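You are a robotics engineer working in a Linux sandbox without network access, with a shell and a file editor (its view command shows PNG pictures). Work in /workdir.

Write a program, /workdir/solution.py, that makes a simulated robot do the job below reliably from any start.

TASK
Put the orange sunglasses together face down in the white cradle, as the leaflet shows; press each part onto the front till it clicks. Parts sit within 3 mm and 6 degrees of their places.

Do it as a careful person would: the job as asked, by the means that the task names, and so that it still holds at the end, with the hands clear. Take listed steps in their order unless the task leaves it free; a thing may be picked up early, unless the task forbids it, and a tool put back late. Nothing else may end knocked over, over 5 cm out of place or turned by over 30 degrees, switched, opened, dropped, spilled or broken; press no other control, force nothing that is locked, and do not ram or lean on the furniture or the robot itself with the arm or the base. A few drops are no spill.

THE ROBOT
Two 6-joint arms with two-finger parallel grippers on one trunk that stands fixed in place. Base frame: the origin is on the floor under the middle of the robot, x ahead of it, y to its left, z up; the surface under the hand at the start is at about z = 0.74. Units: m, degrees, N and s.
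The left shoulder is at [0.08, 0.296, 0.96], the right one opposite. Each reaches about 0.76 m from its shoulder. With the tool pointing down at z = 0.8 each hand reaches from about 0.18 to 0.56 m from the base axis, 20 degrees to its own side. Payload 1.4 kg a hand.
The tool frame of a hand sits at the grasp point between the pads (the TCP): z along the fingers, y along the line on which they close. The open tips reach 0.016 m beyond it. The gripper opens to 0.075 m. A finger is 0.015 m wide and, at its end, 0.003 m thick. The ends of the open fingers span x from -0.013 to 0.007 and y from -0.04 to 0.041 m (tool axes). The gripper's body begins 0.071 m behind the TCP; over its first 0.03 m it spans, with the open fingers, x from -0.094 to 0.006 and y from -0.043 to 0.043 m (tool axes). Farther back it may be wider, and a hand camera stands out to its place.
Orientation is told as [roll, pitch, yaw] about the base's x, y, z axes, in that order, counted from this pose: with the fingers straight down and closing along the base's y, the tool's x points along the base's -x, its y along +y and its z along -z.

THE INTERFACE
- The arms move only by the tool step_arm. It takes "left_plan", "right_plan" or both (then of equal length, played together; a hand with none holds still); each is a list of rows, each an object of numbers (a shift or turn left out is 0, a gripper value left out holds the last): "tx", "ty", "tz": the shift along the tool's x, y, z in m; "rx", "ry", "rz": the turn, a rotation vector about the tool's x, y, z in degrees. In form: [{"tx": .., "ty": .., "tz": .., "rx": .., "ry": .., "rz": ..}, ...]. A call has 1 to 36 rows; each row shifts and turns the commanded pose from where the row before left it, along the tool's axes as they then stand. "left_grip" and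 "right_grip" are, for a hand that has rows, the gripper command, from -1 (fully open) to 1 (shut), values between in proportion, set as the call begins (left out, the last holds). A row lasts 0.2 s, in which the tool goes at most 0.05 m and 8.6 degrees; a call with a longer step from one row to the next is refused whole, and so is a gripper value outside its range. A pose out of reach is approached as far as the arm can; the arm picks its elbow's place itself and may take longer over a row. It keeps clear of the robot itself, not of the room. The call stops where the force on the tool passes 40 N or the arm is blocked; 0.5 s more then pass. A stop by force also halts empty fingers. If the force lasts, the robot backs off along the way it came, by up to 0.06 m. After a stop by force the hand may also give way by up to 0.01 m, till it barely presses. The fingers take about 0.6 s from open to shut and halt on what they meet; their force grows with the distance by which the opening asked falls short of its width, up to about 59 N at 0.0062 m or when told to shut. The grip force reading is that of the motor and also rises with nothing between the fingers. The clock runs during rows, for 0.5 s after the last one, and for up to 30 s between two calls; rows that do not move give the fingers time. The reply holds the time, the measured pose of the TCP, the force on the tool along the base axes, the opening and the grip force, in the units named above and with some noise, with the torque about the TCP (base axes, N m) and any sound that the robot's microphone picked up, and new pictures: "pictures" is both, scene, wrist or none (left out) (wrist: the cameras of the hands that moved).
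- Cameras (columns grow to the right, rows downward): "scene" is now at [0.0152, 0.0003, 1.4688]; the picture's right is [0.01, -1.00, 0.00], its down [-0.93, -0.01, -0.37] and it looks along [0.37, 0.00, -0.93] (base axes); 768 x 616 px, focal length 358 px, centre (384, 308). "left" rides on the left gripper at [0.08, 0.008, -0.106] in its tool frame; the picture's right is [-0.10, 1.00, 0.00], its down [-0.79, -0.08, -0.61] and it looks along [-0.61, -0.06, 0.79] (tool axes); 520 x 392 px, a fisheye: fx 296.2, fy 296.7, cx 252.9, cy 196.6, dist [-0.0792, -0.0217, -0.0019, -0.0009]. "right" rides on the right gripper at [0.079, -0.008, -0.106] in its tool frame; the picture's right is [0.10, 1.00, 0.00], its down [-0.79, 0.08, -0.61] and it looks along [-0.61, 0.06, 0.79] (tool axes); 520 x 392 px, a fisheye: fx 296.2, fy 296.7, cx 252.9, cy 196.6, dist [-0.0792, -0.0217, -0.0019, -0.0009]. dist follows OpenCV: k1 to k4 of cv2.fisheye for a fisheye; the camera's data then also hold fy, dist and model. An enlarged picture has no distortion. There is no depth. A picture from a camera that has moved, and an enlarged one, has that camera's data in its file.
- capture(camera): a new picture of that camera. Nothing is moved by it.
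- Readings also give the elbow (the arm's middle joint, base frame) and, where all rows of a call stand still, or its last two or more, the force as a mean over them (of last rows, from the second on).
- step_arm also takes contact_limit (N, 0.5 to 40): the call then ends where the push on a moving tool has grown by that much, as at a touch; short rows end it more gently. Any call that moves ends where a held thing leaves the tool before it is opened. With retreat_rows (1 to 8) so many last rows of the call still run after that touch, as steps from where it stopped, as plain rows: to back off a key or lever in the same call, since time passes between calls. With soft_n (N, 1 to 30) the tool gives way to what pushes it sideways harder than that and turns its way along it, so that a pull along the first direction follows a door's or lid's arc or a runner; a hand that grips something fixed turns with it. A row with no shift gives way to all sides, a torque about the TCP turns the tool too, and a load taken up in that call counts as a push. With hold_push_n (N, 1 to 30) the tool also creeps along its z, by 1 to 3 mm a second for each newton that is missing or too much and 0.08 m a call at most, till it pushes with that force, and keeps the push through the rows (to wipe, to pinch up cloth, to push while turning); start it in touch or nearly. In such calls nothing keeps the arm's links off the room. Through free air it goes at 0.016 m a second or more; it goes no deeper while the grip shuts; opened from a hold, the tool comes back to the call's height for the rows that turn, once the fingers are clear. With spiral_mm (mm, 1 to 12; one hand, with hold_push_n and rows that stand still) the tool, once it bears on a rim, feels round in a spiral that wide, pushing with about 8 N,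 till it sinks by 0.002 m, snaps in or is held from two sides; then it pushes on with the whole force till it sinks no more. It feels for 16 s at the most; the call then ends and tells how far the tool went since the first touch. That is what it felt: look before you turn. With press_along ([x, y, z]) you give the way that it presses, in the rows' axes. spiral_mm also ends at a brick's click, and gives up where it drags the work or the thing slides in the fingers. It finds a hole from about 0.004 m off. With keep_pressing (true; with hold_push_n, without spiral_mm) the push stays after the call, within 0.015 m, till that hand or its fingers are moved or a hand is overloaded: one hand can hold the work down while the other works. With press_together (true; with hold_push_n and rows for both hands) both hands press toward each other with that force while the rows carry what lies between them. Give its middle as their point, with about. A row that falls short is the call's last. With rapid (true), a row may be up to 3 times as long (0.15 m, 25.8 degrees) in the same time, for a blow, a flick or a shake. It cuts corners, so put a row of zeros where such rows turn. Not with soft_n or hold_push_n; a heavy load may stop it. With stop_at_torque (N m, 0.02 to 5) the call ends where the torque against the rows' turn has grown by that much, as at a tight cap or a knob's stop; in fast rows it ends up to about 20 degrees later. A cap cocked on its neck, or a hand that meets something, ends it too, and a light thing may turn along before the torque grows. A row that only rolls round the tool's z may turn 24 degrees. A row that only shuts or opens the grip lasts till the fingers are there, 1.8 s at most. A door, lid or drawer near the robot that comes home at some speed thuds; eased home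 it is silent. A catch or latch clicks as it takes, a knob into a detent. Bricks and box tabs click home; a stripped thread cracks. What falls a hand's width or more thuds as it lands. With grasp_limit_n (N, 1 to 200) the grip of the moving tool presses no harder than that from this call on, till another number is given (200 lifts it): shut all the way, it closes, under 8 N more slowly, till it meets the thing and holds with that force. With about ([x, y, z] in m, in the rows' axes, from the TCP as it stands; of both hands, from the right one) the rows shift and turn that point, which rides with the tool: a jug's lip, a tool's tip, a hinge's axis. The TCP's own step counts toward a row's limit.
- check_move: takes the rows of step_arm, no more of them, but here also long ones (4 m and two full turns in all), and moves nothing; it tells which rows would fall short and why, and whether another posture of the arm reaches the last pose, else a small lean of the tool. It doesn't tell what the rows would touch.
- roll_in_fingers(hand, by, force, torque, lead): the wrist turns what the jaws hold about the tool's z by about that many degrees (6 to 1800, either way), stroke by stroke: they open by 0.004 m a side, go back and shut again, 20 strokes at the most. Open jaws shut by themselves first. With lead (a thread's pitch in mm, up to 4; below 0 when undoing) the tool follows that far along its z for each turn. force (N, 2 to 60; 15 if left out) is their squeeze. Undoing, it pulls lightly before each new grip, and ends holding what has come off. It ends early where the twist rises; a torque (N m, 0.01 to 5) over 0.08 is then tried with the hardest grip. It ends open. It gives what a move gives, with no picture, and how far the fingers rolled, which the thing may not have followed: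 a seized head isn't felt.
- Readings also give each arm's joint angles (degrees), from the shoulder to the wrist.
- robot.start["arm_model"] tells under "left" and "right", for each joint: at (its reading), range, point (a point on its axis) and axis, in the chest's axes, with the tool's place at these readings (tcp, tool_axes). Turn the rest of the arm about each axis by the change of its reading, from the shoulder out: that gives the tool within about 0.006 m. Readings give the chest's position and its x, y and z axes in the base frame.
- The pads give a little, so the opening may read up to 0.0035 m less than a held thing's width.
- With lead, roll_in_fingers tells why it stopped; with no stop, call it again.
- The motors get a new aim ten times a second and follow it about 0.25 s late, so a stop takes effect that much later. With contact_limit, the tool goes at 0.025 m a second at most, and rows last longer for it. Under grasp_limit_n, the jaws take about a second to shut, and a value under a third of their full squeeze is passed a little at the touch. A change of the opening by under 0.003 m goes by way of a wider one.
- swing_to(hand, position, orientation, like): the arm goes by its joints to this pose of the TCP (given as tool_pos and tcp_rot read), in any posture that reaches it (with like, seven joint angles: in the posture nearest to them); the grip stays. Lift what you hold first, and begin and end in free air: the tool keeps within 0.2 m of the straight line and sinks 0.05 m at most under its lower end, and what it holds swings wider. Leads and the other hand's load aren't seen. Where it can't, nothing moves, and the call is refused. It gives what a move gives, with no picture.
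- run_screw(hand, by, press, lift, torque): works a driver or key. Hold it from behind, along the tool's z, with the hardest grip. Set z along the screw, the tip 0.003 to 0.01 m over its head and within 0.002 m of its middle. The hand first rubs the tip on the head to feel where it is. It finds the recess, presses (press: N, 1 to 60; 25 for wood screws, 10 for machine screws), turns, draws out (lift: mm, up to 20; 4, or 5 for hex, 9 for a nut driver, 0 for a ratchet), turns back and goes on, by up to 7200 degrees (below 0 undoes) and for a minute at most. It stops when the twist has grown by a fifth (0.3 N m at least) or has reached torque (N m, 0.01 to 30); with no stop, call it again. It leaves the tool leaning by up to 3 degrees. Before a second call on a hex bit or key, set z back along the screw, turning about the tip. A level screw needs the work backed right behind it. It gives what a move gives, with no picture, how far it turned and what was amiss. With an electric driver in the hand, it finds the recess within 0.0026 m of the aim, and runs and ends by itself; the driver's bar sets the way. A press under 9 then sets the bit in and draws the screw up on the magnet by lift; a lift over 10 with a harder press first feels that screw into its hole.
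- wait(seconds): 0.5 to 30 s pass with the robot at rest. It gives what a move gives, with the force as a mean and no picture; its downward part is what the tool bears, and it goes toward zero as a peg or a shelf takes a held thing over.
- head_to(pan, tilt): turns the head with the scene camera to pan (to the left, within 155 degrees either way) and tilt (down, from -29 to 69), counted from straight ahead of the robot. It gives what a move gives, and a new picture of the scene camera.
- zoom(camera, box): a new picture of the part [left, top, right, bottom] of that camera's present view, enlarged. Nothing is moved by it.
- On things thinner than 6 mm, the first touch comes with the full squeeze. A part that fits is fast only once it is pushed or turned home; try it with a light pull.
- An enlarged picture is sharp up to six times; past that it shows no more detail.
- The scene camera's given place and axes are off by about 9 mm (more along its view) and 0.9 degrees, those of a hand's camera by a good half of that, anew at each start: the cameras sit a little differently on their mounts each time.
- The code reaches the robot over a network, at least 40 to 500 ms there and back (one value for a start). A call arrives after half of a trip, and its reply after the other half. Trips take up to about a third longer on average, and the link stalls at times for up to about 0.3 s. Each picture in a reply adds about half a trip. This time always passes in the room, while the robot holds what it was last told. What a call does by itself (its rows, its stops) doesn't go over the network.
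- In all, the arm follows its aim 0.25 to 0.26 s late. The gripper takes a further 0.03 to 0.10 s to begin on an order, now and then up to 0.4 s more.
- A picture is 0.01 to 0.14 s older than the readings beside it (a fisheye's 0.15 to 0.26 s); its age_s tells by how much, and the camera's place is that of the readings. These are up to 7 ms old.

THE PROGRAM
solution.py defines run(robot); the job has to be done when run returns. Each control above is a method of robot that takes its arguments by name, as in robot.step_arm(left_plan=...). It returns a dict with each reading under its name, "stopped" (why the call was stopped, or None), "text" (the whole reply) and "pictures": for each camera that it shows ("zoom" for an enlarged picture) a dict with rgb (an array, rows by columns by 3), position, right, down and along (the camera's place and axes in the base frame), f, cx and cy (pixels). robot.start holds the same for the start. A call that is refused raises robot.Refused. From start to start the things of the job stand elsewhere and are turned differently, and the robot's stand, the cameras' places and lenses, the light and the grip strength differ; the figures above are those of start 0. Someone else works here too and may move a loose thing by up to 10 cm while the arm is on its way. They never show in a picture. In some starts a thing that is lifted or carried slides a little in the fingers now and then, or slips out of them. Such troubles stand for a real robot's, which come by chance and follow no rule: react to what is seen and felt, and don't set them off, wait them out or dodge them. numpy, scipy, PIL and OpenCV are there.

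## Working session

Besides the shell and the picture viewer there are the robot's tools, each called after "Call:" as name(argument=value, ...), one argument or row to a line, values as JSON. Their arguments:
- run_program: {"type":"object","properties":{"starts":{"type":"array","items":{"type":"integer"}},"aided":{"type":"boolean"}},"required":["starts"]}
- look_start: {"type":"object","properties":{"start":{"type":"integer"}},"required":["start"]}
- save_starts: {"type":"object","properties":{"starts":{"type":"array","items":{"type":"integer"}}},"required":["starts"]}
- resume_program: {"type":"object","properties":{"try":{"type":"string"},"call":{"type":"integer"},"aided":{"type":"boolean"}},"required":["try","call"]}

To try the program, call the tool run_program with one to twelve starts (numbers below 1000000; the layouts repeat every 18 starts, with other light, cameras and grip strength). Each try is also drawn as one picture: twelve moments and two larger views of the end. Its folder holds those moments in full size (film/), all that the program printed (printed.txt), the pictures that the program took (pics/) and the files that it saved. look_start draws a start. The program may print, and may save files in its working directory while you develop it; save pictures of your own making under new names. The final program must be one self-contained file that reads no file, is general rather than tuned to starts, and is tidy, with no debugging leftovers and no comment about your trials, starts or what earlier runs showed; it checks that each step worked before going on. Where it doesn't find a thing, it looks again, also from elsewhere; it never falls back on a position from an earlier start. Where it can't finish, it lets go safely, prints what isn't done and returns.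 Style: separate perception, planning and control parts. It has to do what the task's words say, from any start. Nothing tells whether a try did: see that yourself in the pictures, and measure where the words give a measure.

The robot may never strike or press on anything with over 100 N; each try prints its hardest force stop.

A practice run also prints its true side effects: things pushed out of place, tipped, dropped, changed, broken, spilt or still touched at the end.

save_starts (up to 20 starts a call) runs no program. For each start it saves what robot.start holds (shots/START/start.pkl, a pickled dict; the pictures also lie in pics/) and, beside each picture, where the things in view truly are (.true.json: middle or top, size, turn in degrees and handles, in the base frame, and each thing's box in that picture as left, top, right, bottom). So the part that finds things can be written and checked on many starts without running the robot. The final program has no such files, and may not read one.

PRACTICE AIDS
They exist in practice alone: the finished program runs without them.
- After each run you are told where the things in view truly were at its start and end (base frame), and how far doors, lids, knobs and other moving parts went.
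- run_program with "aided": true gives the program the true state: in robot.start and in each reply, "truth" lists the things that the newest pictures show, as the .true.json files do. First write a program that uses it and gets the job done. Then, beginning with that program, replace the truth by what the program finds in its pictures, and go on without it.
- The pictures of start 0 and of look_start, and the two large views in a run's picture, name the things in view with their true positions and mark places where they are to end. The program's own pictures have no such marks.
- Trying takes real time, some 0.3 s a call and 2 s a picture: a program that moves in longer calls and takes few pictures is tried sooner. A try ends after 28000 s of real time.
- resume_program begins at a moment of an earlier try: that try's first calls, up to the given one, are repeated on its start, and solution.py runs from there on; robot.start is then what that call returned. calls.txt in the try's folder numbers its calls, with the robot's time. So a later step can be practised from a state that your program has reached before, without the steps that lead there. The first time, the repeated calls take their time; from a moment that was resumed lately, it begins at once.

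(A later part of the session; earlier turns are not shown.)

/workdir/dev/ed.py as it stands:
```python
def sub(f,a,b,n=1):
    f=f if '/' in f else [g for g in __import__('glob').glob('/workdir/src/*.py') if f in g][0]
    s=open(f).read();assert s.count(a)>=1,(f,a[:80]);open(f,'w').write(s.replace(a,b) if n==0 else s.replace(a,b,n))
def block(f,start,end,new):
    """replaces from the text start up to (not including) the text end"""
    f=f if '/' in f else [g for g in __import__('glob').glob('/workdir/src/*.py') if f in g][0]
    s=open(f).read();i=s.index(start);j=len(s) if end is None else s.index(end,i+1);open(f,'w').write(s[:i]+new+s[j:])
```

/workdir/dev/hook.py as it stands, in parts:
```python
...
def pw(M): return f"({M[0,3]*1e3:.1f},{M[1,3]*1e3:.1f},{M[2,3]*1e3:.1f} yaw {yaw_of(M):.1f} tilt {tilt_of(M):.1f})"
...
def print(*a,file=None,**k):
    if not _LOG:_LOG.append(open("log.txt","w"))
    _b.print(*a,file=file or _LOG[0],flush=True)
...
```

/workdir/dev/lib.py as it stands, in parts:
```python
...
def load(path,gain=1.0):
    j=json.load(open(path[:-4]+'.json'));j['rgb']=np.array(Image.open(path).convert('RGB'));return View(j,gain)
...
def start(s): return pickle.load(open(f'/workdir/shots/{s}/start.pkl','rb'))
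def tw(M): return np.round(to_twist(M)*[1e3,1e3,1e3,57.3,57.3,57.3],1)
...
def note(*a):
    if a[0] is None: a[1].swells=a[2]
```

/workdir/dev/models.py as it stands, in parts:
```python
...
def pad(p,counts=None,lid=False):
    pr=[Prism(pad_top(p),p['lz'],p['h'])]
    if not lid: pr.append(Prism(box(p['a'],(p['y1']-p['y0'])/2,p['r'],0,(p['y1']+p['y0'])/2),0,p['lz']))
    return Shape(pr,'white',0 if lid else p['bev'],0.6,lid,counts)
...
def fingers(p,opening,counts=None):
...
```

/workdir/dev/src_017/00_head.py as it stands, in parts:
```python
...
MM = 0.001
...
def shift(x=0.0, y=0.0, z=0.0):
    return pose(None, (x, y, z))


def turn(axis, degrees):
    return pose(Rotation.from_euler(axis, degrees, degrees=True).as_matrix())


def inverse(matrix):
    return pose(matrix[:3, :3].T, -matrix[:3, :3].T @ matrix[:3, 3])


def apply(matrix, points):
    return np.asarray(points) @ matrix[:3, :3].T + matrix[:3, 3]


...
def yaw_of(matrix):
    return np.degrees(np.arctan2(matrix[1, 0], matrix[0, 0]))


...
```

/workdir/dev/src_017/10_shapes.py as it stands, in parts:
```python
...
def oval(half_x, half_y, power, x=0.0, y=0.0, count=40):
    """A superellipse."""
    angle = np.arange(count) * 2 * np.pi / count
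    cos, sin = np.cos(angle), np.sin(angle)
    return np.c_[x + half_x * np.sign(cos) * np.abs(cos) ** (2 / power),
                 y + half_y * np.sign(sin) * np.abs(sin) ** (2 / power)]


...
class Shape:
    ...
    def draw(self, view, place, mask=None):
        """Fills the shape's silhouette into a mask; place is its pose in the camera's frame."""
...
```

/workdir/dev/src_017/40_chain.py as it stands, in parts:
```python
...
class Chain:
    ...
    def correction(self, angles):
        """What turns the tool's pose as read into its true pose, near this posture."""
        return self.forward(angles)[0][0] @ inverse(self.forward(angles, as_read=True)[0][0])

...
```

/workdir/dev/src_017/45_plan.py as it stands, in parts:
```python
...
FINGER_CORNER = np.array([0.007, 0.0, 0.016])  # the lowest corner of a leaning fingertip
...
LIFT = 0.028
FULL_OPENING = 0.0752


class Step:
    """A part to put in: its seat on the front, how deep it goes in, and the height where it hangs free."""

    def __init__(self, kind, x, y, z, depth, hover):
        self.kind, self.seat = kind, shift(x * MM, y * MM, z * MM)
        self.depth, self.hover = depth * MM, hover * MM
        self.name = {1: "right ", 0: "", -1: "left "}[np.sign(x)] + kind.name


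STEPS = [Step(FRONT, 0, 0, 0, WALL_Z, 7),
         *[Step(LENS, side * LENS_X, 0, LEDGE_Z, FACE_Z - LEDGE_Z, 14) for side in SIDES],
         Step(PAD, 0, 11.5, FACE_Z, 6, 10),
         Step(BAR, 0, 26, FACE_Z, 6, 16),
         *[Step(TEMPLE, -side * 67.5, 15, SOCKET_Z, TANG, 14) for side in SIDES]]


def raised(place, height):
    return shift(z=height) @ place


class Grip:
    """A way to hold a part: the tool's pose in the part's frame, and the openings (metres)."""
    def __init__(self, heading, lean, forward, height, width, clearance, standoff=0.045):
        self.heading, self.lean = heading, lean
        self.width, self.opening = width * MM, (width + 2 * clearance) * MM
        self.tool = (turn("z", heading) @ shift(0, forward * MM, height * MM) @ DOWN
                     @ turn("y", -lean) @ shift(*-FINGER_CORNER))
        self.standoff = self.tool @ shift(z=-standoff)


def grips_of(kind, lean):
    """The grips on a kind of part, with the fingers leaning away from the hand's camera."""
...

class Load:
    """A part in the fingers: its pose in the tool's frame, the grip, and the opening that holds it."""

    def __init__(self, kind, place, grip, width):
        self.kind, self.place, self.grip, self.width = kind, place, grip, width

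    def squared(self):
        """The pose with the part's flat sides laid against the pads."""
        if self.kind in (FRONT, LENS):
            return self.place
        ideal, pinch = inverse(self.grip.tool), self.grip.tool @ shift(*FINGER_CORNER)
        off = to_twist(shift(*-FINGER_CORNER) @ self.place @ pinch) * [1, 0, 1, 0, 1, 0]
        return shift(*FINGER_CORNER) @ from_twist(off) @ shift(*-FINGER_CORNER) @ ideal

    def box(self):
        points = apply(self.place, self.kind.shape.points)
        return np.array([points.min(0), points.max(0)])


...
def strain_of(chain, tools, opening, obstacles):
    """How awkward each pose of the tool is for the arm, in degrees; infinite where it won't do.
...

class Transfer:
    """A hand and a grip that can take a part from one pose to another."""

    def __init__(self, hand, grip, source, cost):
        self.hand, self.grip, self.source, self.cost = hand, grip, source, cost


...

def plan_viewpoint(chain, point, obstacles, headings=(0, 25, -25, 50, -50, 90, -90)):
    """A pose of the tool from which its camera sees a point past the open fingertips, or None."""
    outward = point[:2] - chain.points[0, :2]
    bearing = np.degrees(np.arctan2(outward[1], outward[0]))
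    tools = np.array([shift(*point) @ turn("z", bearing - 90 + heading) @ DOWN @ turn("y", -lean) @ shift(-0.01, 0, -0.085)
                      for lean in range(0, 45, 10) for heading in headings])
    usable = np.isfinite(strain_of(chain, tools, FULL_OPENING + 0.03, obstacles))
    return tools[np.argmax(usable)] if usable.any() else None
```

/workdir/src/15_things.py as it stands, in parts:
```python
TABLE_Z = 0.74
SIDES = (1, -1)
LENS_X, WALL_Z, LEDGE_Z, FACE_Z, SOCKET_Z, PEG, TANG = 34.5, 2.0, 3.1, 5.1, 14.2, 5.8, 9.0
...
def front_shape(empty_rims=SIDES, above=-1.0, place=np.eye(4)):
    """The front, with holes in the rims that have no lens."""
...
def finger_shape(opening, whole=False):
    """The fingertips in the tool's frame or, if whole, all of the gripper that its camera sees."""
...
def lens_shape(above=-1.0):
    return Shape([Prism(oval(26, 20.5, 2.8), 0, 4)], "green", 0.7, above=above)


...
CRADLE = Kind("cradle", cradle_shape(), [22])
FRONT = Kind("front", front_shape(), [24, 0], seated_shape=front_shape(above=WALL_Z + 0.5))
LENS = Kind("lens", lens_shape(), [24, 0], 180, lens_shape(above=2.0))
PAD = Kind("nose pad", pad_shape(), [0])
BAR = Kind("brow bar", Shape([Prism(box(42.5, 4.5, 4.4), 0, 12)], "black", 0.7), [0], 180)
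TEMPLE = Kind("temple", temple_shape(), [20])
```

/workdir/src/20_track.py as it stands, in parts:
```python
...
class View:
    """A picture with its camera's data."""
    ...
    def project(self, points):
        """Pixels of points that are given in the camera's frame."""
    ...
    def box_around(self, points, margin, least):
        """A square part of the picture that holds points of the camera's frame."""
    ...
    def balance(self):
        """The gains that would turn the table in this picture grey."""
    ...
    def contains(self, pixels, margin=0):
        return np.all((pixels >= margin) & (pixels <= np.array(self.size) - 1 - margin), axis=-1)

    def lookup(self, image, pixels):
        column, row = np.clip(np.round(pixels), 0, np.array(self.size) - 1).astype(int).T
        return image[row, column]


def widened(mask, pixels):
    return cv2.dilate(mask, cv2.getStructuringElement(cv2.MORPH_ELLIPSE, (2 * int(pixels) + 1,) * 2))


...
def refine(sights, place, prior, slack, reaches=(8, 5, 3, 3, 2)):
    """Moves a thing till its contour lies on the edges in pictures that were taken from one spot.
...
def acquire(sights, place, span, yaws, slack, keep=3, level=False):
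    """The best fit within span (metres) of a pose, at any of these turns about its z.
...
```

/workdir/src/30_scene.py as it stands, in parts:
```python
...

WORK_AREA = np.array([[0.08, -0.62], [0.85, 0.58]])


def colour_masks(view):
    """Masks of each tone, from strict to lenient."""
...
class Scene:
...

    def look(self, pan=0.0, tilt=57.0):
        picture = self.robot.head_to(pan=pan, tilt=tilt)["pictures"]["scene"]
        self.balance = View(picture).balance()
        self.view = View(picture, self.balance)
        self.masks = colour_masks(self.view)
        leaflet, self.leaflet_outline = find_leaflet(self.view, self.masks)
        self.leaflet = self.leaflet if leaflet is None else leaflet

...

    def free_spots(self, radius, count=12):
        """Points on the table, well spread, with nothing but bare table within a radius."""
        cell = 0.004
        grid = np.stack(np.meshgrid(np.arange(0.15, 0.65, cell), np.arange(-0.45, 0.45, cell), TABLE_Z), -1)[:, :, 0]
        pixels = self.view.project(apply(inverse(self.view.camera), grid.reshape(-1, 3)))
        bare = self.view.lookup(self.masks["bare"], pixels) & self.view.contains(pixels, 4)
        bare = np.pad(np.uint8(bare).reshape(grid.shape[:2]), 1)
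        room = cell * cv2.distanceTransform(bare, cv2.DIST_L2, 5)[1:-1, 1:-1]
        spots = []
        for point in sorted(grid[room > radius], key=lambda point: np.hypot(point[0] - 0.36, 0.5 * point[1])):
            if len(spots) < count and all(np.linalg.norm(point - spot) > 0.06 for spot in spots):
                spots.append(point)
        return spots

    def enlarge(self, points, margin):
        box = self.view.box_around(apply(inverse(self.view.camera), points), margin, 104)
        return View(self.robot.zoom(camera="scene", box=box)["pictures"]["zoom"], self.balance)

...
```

```bash
cd /workdir && cat > /tmp/e1.py <<'E'
exec(open('dev/ed.py').read())
sub('15_things','oval(26, 20.5, 2.8), 0, 4','oval(25.85, 20.35, 2.8), 0, 4')
block('30_scene','    def free_spots','    def enlarge','''    def chart(self, height):
        """A grid of points at a height, and for each whether bare table is seen in its direction."""
        grid = np.stack(np.meshgrid(np.arange(0.1, 0.75, CELL), np.arange(-0.5, 0.5, CELL), height), -1)[:, :, 0]
        pixels = self.view.project(apply(inverse(self.view.camera), grid.reshape(-1, 3)))
        bare = self.view.lookup(self.masks["bare"], pixels) & self.view.contains(pixels, 4)
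        return grid, np.uint8(bare).reshape(grid.shape[:2])

    def free_spots(self, radius, count=10):
        """Points on the table, well spread, with nothing but bare table within a radius."""
        grid, bare = self.chart(TABLE_Z)
        room = CELL * cv2.distanceTransform(np.pad(bare, 1), cv2.DIST_L2, 5)[1:-1, 1:-1]
        spots = []
        for point in sorted(grid[room > radius], key=lambda point: np.hypot(point[0] - 0.36, 0.5 * point[1])):
            if len(spots) < count and all(np.linalg.norm(point - spot) > 0.06 for spot in spots):
                spots.append(point)
        return spots

    def clutter(self, kind, place):
        """Points on the tops of the low things that stand round a part."""
        grid, bare = self.chart(CRADLE.rests[0])
        points = grid[widened(bare, 2) == 0]
        points = points[np.linalg.norm(points - place[:3, 3], axis=1) < 0.16]
        to_camera = inverse(self.view.camera)
        itself = widened(kind.shape.draw(self.view, to_camera @ place), 9)
        return points[self.view.lookup(itself, self.view.project(apply(to_camera, points))) == 0]

''')
sub('30_scene','WORK_AREA = np.array([[0.08, -0.62], [0.85, 0.58]])\n','''WORK_AREA = np.array([[0.08, -0.62], [0.85, 0.58]])
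HEAD_POSES = [(0, 57), (22, 55), (-22, 55), (0, 45), (0, 67)]  # pan and tilt
CELL = 0.004
''')
sub('30_scene','def look(self, pan=0.0, tilt=57.0):','def look(self, pan, tilt):')
E
python3 /tmp/e1.py
cat > src/35_eye.py <<'E'

# ======================================================================================
# Perception: measuring with a hand's camera
# ======================================================================================

LEAST_FIELD = 0.075  # a closer look would show the shapes' flaws rather than more detail
FLAT = (0.002, 0.002, 1e-4, 1e-3, 1e-3, 0.03)  # the slack of a thing that can only slide on a plane


def levelled(place):
    return shift(*place[:2, 3]) @ turn("z", yaw_of(place))


class Work:
    """The cradle and what has been put together in it so far."""

    def __init__(self, cradle):
        self.cradle = cradle
        self.play = np.eye(4)  # how the front lies in the cradle
        self.done = []  # the steps whose parts are in

    def place_of(self, step):
        return self.cradle @ self.play @ step.seat

    def holds(self, point):
        """Whether a point lies over the cradle."""
        return bool(np.all(np.abs(apply(inverse(self.cradle), point)[:2]) < [0.088, 0.046]))

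    def sights(self, view, place, hidden):
        """Sights of the cradle and of the front in it, for the cradle at a pose in the camera's frame."""
        if not self.done:
            return [(CRADLE.shape, view, hidden)]
        glazed = [np.sign(step.seat[0, 3]) for step in self.done if step.kind is LENS]
        front = front_shape([side for side in SIDES if side not in glazed], WALL_Z + 0.5, self.play)
        parts = np.zeros_like(hidden)
        for step in self.done:
            if step.kind not in (FRONT, LENS):
                step.kind.shape.draw(view, place @ self.play @ step.seat, parts)
        hidden = hidden | widened(parts, view.focal / 120)
        return [(CRADLE.shape, view, front.draw(view, place, hidden.copy())), (front, view, hidden)]


class Eye:
    """The camera of a hand."""

    def __init__(self, robot, hand):
        self.robot, self.hand = robot, hand
        self.optics = View(robot.start["pictures"][hand.side])
        self.given_mount = inverse(hand.read_tool) @ self.optics.camera
        self.mount = self.given_mount
        self.balance = 1.0

    def capture(self):
        return View(self.robot.capture(camera=self.hand.side)["pictures"][self.hand.side], self.balance)

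    def enlarge(self, points, margin):
        """An enlarged picture of points that are given in the base frame."""
        points = apply(inverse(self.hand.tool @ self.mount), points)
        least = LEAST_FIELD * self.optics.focal / np.linalg.norm(points.mean(0))
        box = self.optics.box_around(points, margin, max(least, 80))
        return View(self.robot.zoom(camera=self.hand.side, box=box)["pictures"]["zoom"], self.balance)

    def balance_colours(self):
        self.balance = self.balance * self.capture().balance()

    def camera(self, view):
        """The true pose from which a picture was just taken."""
        return self.hand.chain.correction(self.hand.angles) @ view.camera @ inverse(self.given_mount) @ self.mount

    def covered(self, view, load=None):
        """A mask of what the gripper hides, and the load in it."""
        tool = inverse(self.mount)
        mask = finger_shape(self.hand.opening + 0.0005, whole=True).draw(view, tool)
        if load:
            load.kind.shape.draw(view, tool @ load.place, mask)
        return widened(mask, 2 + view.focal / 200)

    def finger_sight(self):
        """An enlarged picture of the fingertips as they stand, with their roots masked."""
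        given = inverse(self.given_mount)
        tips = np.array([[0.007, -0.042, 0.016], [0.007, 0.042, 0.016], [0.007, 0.0, -0.024]])
        box = self.optics.box_around(apply(given, tips), 0.012, 80)
        view = View(self.robot.zoom(camera=self.hand.side, box=box)["pictures"]["zoom"])
        roots = np.zeros(view.size[::-1], np.uint8)
        roots[int(view.project(apply(given, tips[2]))[1]):] = 1
        return finger_shape(self.hand.opening), view, roots

    def calibrate(self, sights):
        """Finds how the camera sits on the hand from sights of the fingers; tells whether it did."""
        given = inverse(self.given_mount)
        slack = (0.004,) * 3 + (0.006,) * 3
        first = acquire(sights[:1], given, 0.016, (0,), slack)
        fit = refine(sights, first.place, given, slack, (14, 10, 8, 5, 3, 3, 2))
        note('calib', round(fit.support, 2), tw(given @ inverse(fit.place)))
        if fit.support > 0.6:
            self.mount = inverse(fit.place)
        return fit.support > 0.6

    def learn(self, view, fit, cradle):
        """Corrects the arm's model by a fit of the cradle."""
        seen = self.camera(view) @ fit.place
        axes = np.kron(np.eye(2), seen[:3, :3])
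        spread = np.array([0.003, 0.003, 0.002, 0.005, 0.005, 0.01])
        doubt = np.linalg.inv(fit.information / 10 + np.eye(6)) + np.diag(spread ** 2)
        self.hand.chain.learn(self.hand.angles, seen, cradle, axes @ doubt @ axes.T)

    def locate(self, kind, expected, span, yaws=(0,)):
        """The pose of a part that stands level at its expected height, within span, or None."""
        view = self.enlarge(apply(expected, kind.shape.points), span + 0.008)
        camera = self.camera(view)
        slack = (0.02, 0.02, 0.002 if kind is FRONT else 0.0003, 0.01, 0.01, 0.02 if kind is TEMPLE else 0.3)
        fit = acquire([(kind.shape, view, self.covered(view))], inverse(camera) @ expected, span, yaws, slack,
                      level=True)
        note('locate', round(fit.support, 2), fit.count, pw(camera @ fit.place))
        return camera @ fit.place if fit.support > 0.55 and fit.count > 40 else None

    def fit_work(self, view, work, hidden, span, tilt):
        """The fit of the cradle with what is in it, or None. It corrects the arm's model, too."""
        expected = inverse(self.camera(view)) @ work.cradle
        slack = (0.02, 0.02, 0.003 + span / 4, tilt, tilt, 0.2)
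        yaws = (0,) if span < 0.02 else (-8, -4, 0, 4, 8)
        rough = acquire(work.sights(view, expected, hidden)[::-1], expected, span, yaws, slack, len(yaws) // 2 + 1)
        fit = refine(work.sights(view, rough.place, hidden), rough.place, expected, slack, (4, 3, 2, 2))
        note(None, self, (round(fit.support, 2), tw(inverse(expected) @ fit.place)))
        if fit.support < 0.55 or fit.count < 80:
            return None
        self.learn(view, fit, work.cradle)
        return fit

    def locate_work(self, work, span=0.012, tilt=0.015):
        """The pose of the front, or of its place in the empty cradle, as this hand sees it; or None."""
        view = self.capture()
        hidden = self.covered(view, self.hand.load)
        fit = self.fit_work(view, work, hidden, span, tilt)
        if fit is None or not work.done:
            return fit and self.camera(view) @ fit.place
        walls, front = (refine([sight], fit.place, fit.place, FLAT, (4, 3, 2)).place
                        for sight in work.sights(view, fit.place, hidden))
        front = front @ work.play
        work.play = levelled(inverse(walls) @ front)
        return self.camera(view) @ front

    def inspect_front(self, work):
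        """The fits, in the cradle's frame, of the front if it lies flat and if it may lean; or None."""
        view = self.enlarge(apply(work.cradle, CRADLE.shape.points), 0.008)
        hidden = self.covered(view)
        cradle = self.fit_work(view, work, hidden, 0.012, 0.02)
        if cradle is None:
            return None
        sights = [(FRONT.seated_shape, view, hidden)]
        flat = acquire(sights, cradle.place, 0.008, (0,), FLAT, level=True)
        leaning = refine(sights, flat.place, flat.place, (0.003, 0.003, 0.003, 0.1, 0.1, 0.05))
        for fit in (flat, leaning):
            fit.place = inverse(cradle.place) @ fit.place
        return flat, leaning

    def measure_load(self, load, slack):
        """The fit, in the tool's frame, of the part in the fingers."""
        view = self.enlarge(apply(self.hand.tool @ load.place, load.kind.shape.points), 0.01)
        fit = acquire([(load.kind.shape, view, self.covered(view))], inverse(self.mount) @ load.place,
                      0.008, (0,), slack, keep=1, level=slack[2] < 0.001)
        fit.place = self.mount @ fit.place
        return fit
E
cat > /tmp/e2.py <<'E'
exec(open('dev/ed.py').read())
block('45_plan','class Step:','def raised','''class Step:
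    """A part to put in (lengths given in millimetres).

    It has a seat on the front, a depth by which it goes in, a height at which it hangs free of
    all, and a pose beside its seat where it would stand on the rim.
    """

    def __init__(self, kind, seat, depth, hover, beside=None):
        self.kind, self.seat, self.beside = kind, shift(*np.array(seat) * MM), beside
        self.depth, self.hover = depth * MM, hover * MM
        self.name = {1: "right ", 0: "", -1: "left "}[np.sign(seat[0])] + kind.name


STEPS = [Step(FRONT, (0, 0, 0), WALL_Z, 7, turn("z", 5)),
         *[Step(LENS, (side * LENS_X, 0, LEDGE_Z), FACE_Z - LEDGE_Z, 14) for side in SIDES],
         Step(PAD, (0, 11.5, FACE_Z), PEG, 11, shift(0.004)),
         Step(BAR, (0, 26, FACE_Z), PEG, 16, shift(0.007)),
         *[Step(TEMPLE, (-side * 67.5, 15, SOCKET_Z), TANG, 14, shift(0.0035)) for side in SIDES]]


''')
sub('45_plan','''        self.standoff = self.tool @ shift(z=-standoff)''','''        self.reach = standoff
        self.standoff = self.tool @ shift(z=-standoff)''')
block('45_plan','class Load:','    def squared','''class Load:
    """A part in the fingers: its pose in the tool's frame, how it was taken, and the opening that holds it."""

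    def __init__(self, kind, place, grip, source, width):
        self.kind, self.place, self.grip, self.source, self.width = kind, place, grip, source, width
        self.gauged = False  # whether a touch has shown how far it reaches out of the fingers

''')
block('45_plan','class Transfer:','def plan_viewpoint','''def crowding(clutter, tools, opening):
    """For each pose of the tool, how deep the low things reach into the wedge of its fingers."""
    x, y, z = np.moveaxis((clutter[None] - tools[:, None, :3, 3]) @ tools[:, :3, :3], -1, 0)
    back = FINGER_CORNER[2] - z
    depths = [back, 0.007 - x, 0.73 * (x + 0.004 + 0.94 * back), opening / 2 + 0.003 + 0.27 * back - np.abs(y)]
    return np.max(np.min(depths, 0) + 0.003, 1, initial=0)


class Transfer:
    """A hand and a grip that take a part from its source to its seat, or to a stop on the way."""

    def __init__(self, hand, grip, source, stop, cost):
        self.hand, self.grip, self.source, self.stop, self.cost = hand, grip, source, stop, cost


def easiest_transfer(hands, kind, source, seat, stops, obstacles, clutter):
    """The first of the easiest series of up to three transfers, or None."""
    grips = [grip for lean in range(0, 55, 5) for grip in grips_of(kind, lean)]
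    flips = [turn("z", flip) for flip in range(0, 360, kind.period)]
    places = np.array([[place @ flip for flip in flips] for place in (source, seat, *stops)])
    tools = places[:, :, None] @ np.array([grip.tool for grip in grips])
    tools = np.stack([tools, raised(tools, LIFT), tools @ shift(z=-grips[0].reach)])
    strains = np.array([strain_of(hand.chain, tools, grips[0].opening, obstacles).max(0) for hand in hands])
    strains += [0.5 * grip.lean for grip in grips]  # by hand, place, flip and grip
    crowded = crowding(clutter, tools[0, 0].reshape(-1, 4, 4), grips[0].opening).reshape(len(flips), -1)
    strains[:, 0] += np.minimum(crowded / MM * 8, 100)
    strains[:, 1] *= 2.5
    costs = 0.4 * (strains.min(2)[:, :, None] + strains[:, None, :, 0])  # by hand, from, to and grip
    legs = costs.min((0, 3))
    onward = legs[:, 1] + STOP_COST
    onward = np.minimum(onward, (legs + onward).min(1) + STOP_COST)
    onward[:2] = np.inf, 0
    totals = costs[:, 0] + onward[:, None]
    hand, stop, grip = np.unravel_index(np.argmin(totals), totals.shape)
    if not np.isfinite(totals.min()):
        return None
    return Transfer(hands[hand], grips[grip], places[0, np.argmin(strains[hand, 0, :, grip]), :, :],
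                    None if stop == 1 else places[stop, 0], totals.min())


def plan_transfer(hands, kind, source, seat, spots, obstacles, clutter):
    """The way to take a part to its seat: directly if that is easy, else by a free spot of the table."""
    direct = easiest_transfer(hands, kind, source, seat, [], obstacles, clutter)
    if direct and direct.cost < STOP_COST + 5 or kind is TEMPLE:
        return direct
    stops = [shift(*spot) @ turn("z", yaw) @ shift(*-kind.shape.middle[:2])
             for spot in spots for yaw in range(0, kind.period, 30)]
    return easiest_transfer(hands, kind, source, seat, stops, obstacles, clutter)


''')
sub('45_plan','FULL_OPENING = 0.0752\n','FULL_OPENING = 0.0752\nSTOP_COST = 18.0  # of setting a part down to grip it anew, in degrees of strain\n')
sub('45_plan','places[0, np.argmin(strains[hand, 0, :, grip]), :, :]','places[0, np.argmin(strains[hand, 0, :, grip])]')
E
python3 /tmp/e2.py
cat > dev/t8.py <<'E'
exec(open('/workdir/dev/lib.py').read())
import time
CR=pickle.load(open('/workdir/dev/cradles.pkl','rb'));print(type(CR), list(CR.items())[:1] if isinstance(CR,dict) else CR[0])
E
python3 dev/t8.py; cat dev/reach2.py | head -40
```

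```text
<class 'dict'> [(0, array([[-0.00410829,  0.99997366, -0.00598328,  0.45669958],
       [-0.99998961, -0.00412002, -0.00194954,  0.05166249],
       [-0.00197414,  0.00597521,  0.9999802 ,  0.76081251],
       [ 0.        ,  0.        ,  0.        ,  1.        ]]))]
exec(open('/workdir/dev/models.py').read());exec(open('/workdir/src/40_chain.py').read())
import glob
C=pickle.load(open('dev/cradles.pkl','rb'))
DOWN=pose(np.array([[0.,-1,0],[-1,0,0],[0,0,-1]]))
def grip(x,y,z,h,l): return shift(x*MM,y*MM,z*MM)@turn('z',h)@DOWN@turn('y',-l)@shift(-.004,0,-.016)
leans=np.arange(0,71,5)
for s in range(18):
    st=pickle.load(open(f'shots/{s}/start.pkl','rb'));K={k:Chain(st,k) for k in('left','right')}
    T=json.load(open(glob.glob(f'/workdir/shots/{s}/pics/*scene.true.json')[0]))['things']
    cr=flat((*C[s][:2,3],.76),-90);out=f'{s:2d}'
    def need(side,P,Q,g,up=0.025):
        r=[]
        for W in(P,Q):
            G=np.array([[shift(z=u)@W@grip(*g,l) for u in(0,up)] for l in leans]);a,ok=K[side].solve(G);ok=(ok&(a[:,2]>0)).reshape(-1,2).all(1)
            r.append(ok)
        ok=r[0]&r[1]
        return f'{leans[ok][0]:2d}' if ok.any() else ' -'
    n=0
    for t in T:
        P=flat((*t['centre'][:2],t['foot_top_z'][0]),t['yaw'])
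        if 0: out+=' F '+need('left',P,cr,(0,0,0,0))+need('left',P,cr,(0,0,0,-90)).rjust(3)
        if 0:
            out+=' L '+' '.join(need('left',P,cr@shift(x,0,.003),(0,0,0,h)) for x in(-.0345,.0345) for h in(0,-90))
        if t['name']=='nose pad': out+=' P '+' '.join(need(k,P,cr@shift(0,.0115,.005),(0,0,4,0)) for k in K)
        if t['name']=='brow bar': out+=' B '+' '.join(min([need(k,P@turn('z',f),cr@shift(0,.026,.005),(17*sg,0,4,-90*sg)) for f in(0,180)],key=lambda v:99 if '-' in v else int(v)) for k,sg in zip(K,(1,-1)))
        if t['name']=='temple arm': out+=' T '+' '.join(need(k,P,cr@shift(-.0675 if n==0 else .0675,.015,.014),(0,0,70,h),.035) for k,h in(('right',0),('right',90),('left',0),('left',-90)));n+=1
    print(out)
print(st['arm_model']['right']['axis'],st['arm_model']['right']['range'])
print(K['left'].solve(flat((.45,.1,.8),-90)@DOWN),K['right'].solve(flat((.45,-.1,.8),-90)@DOWN))
```

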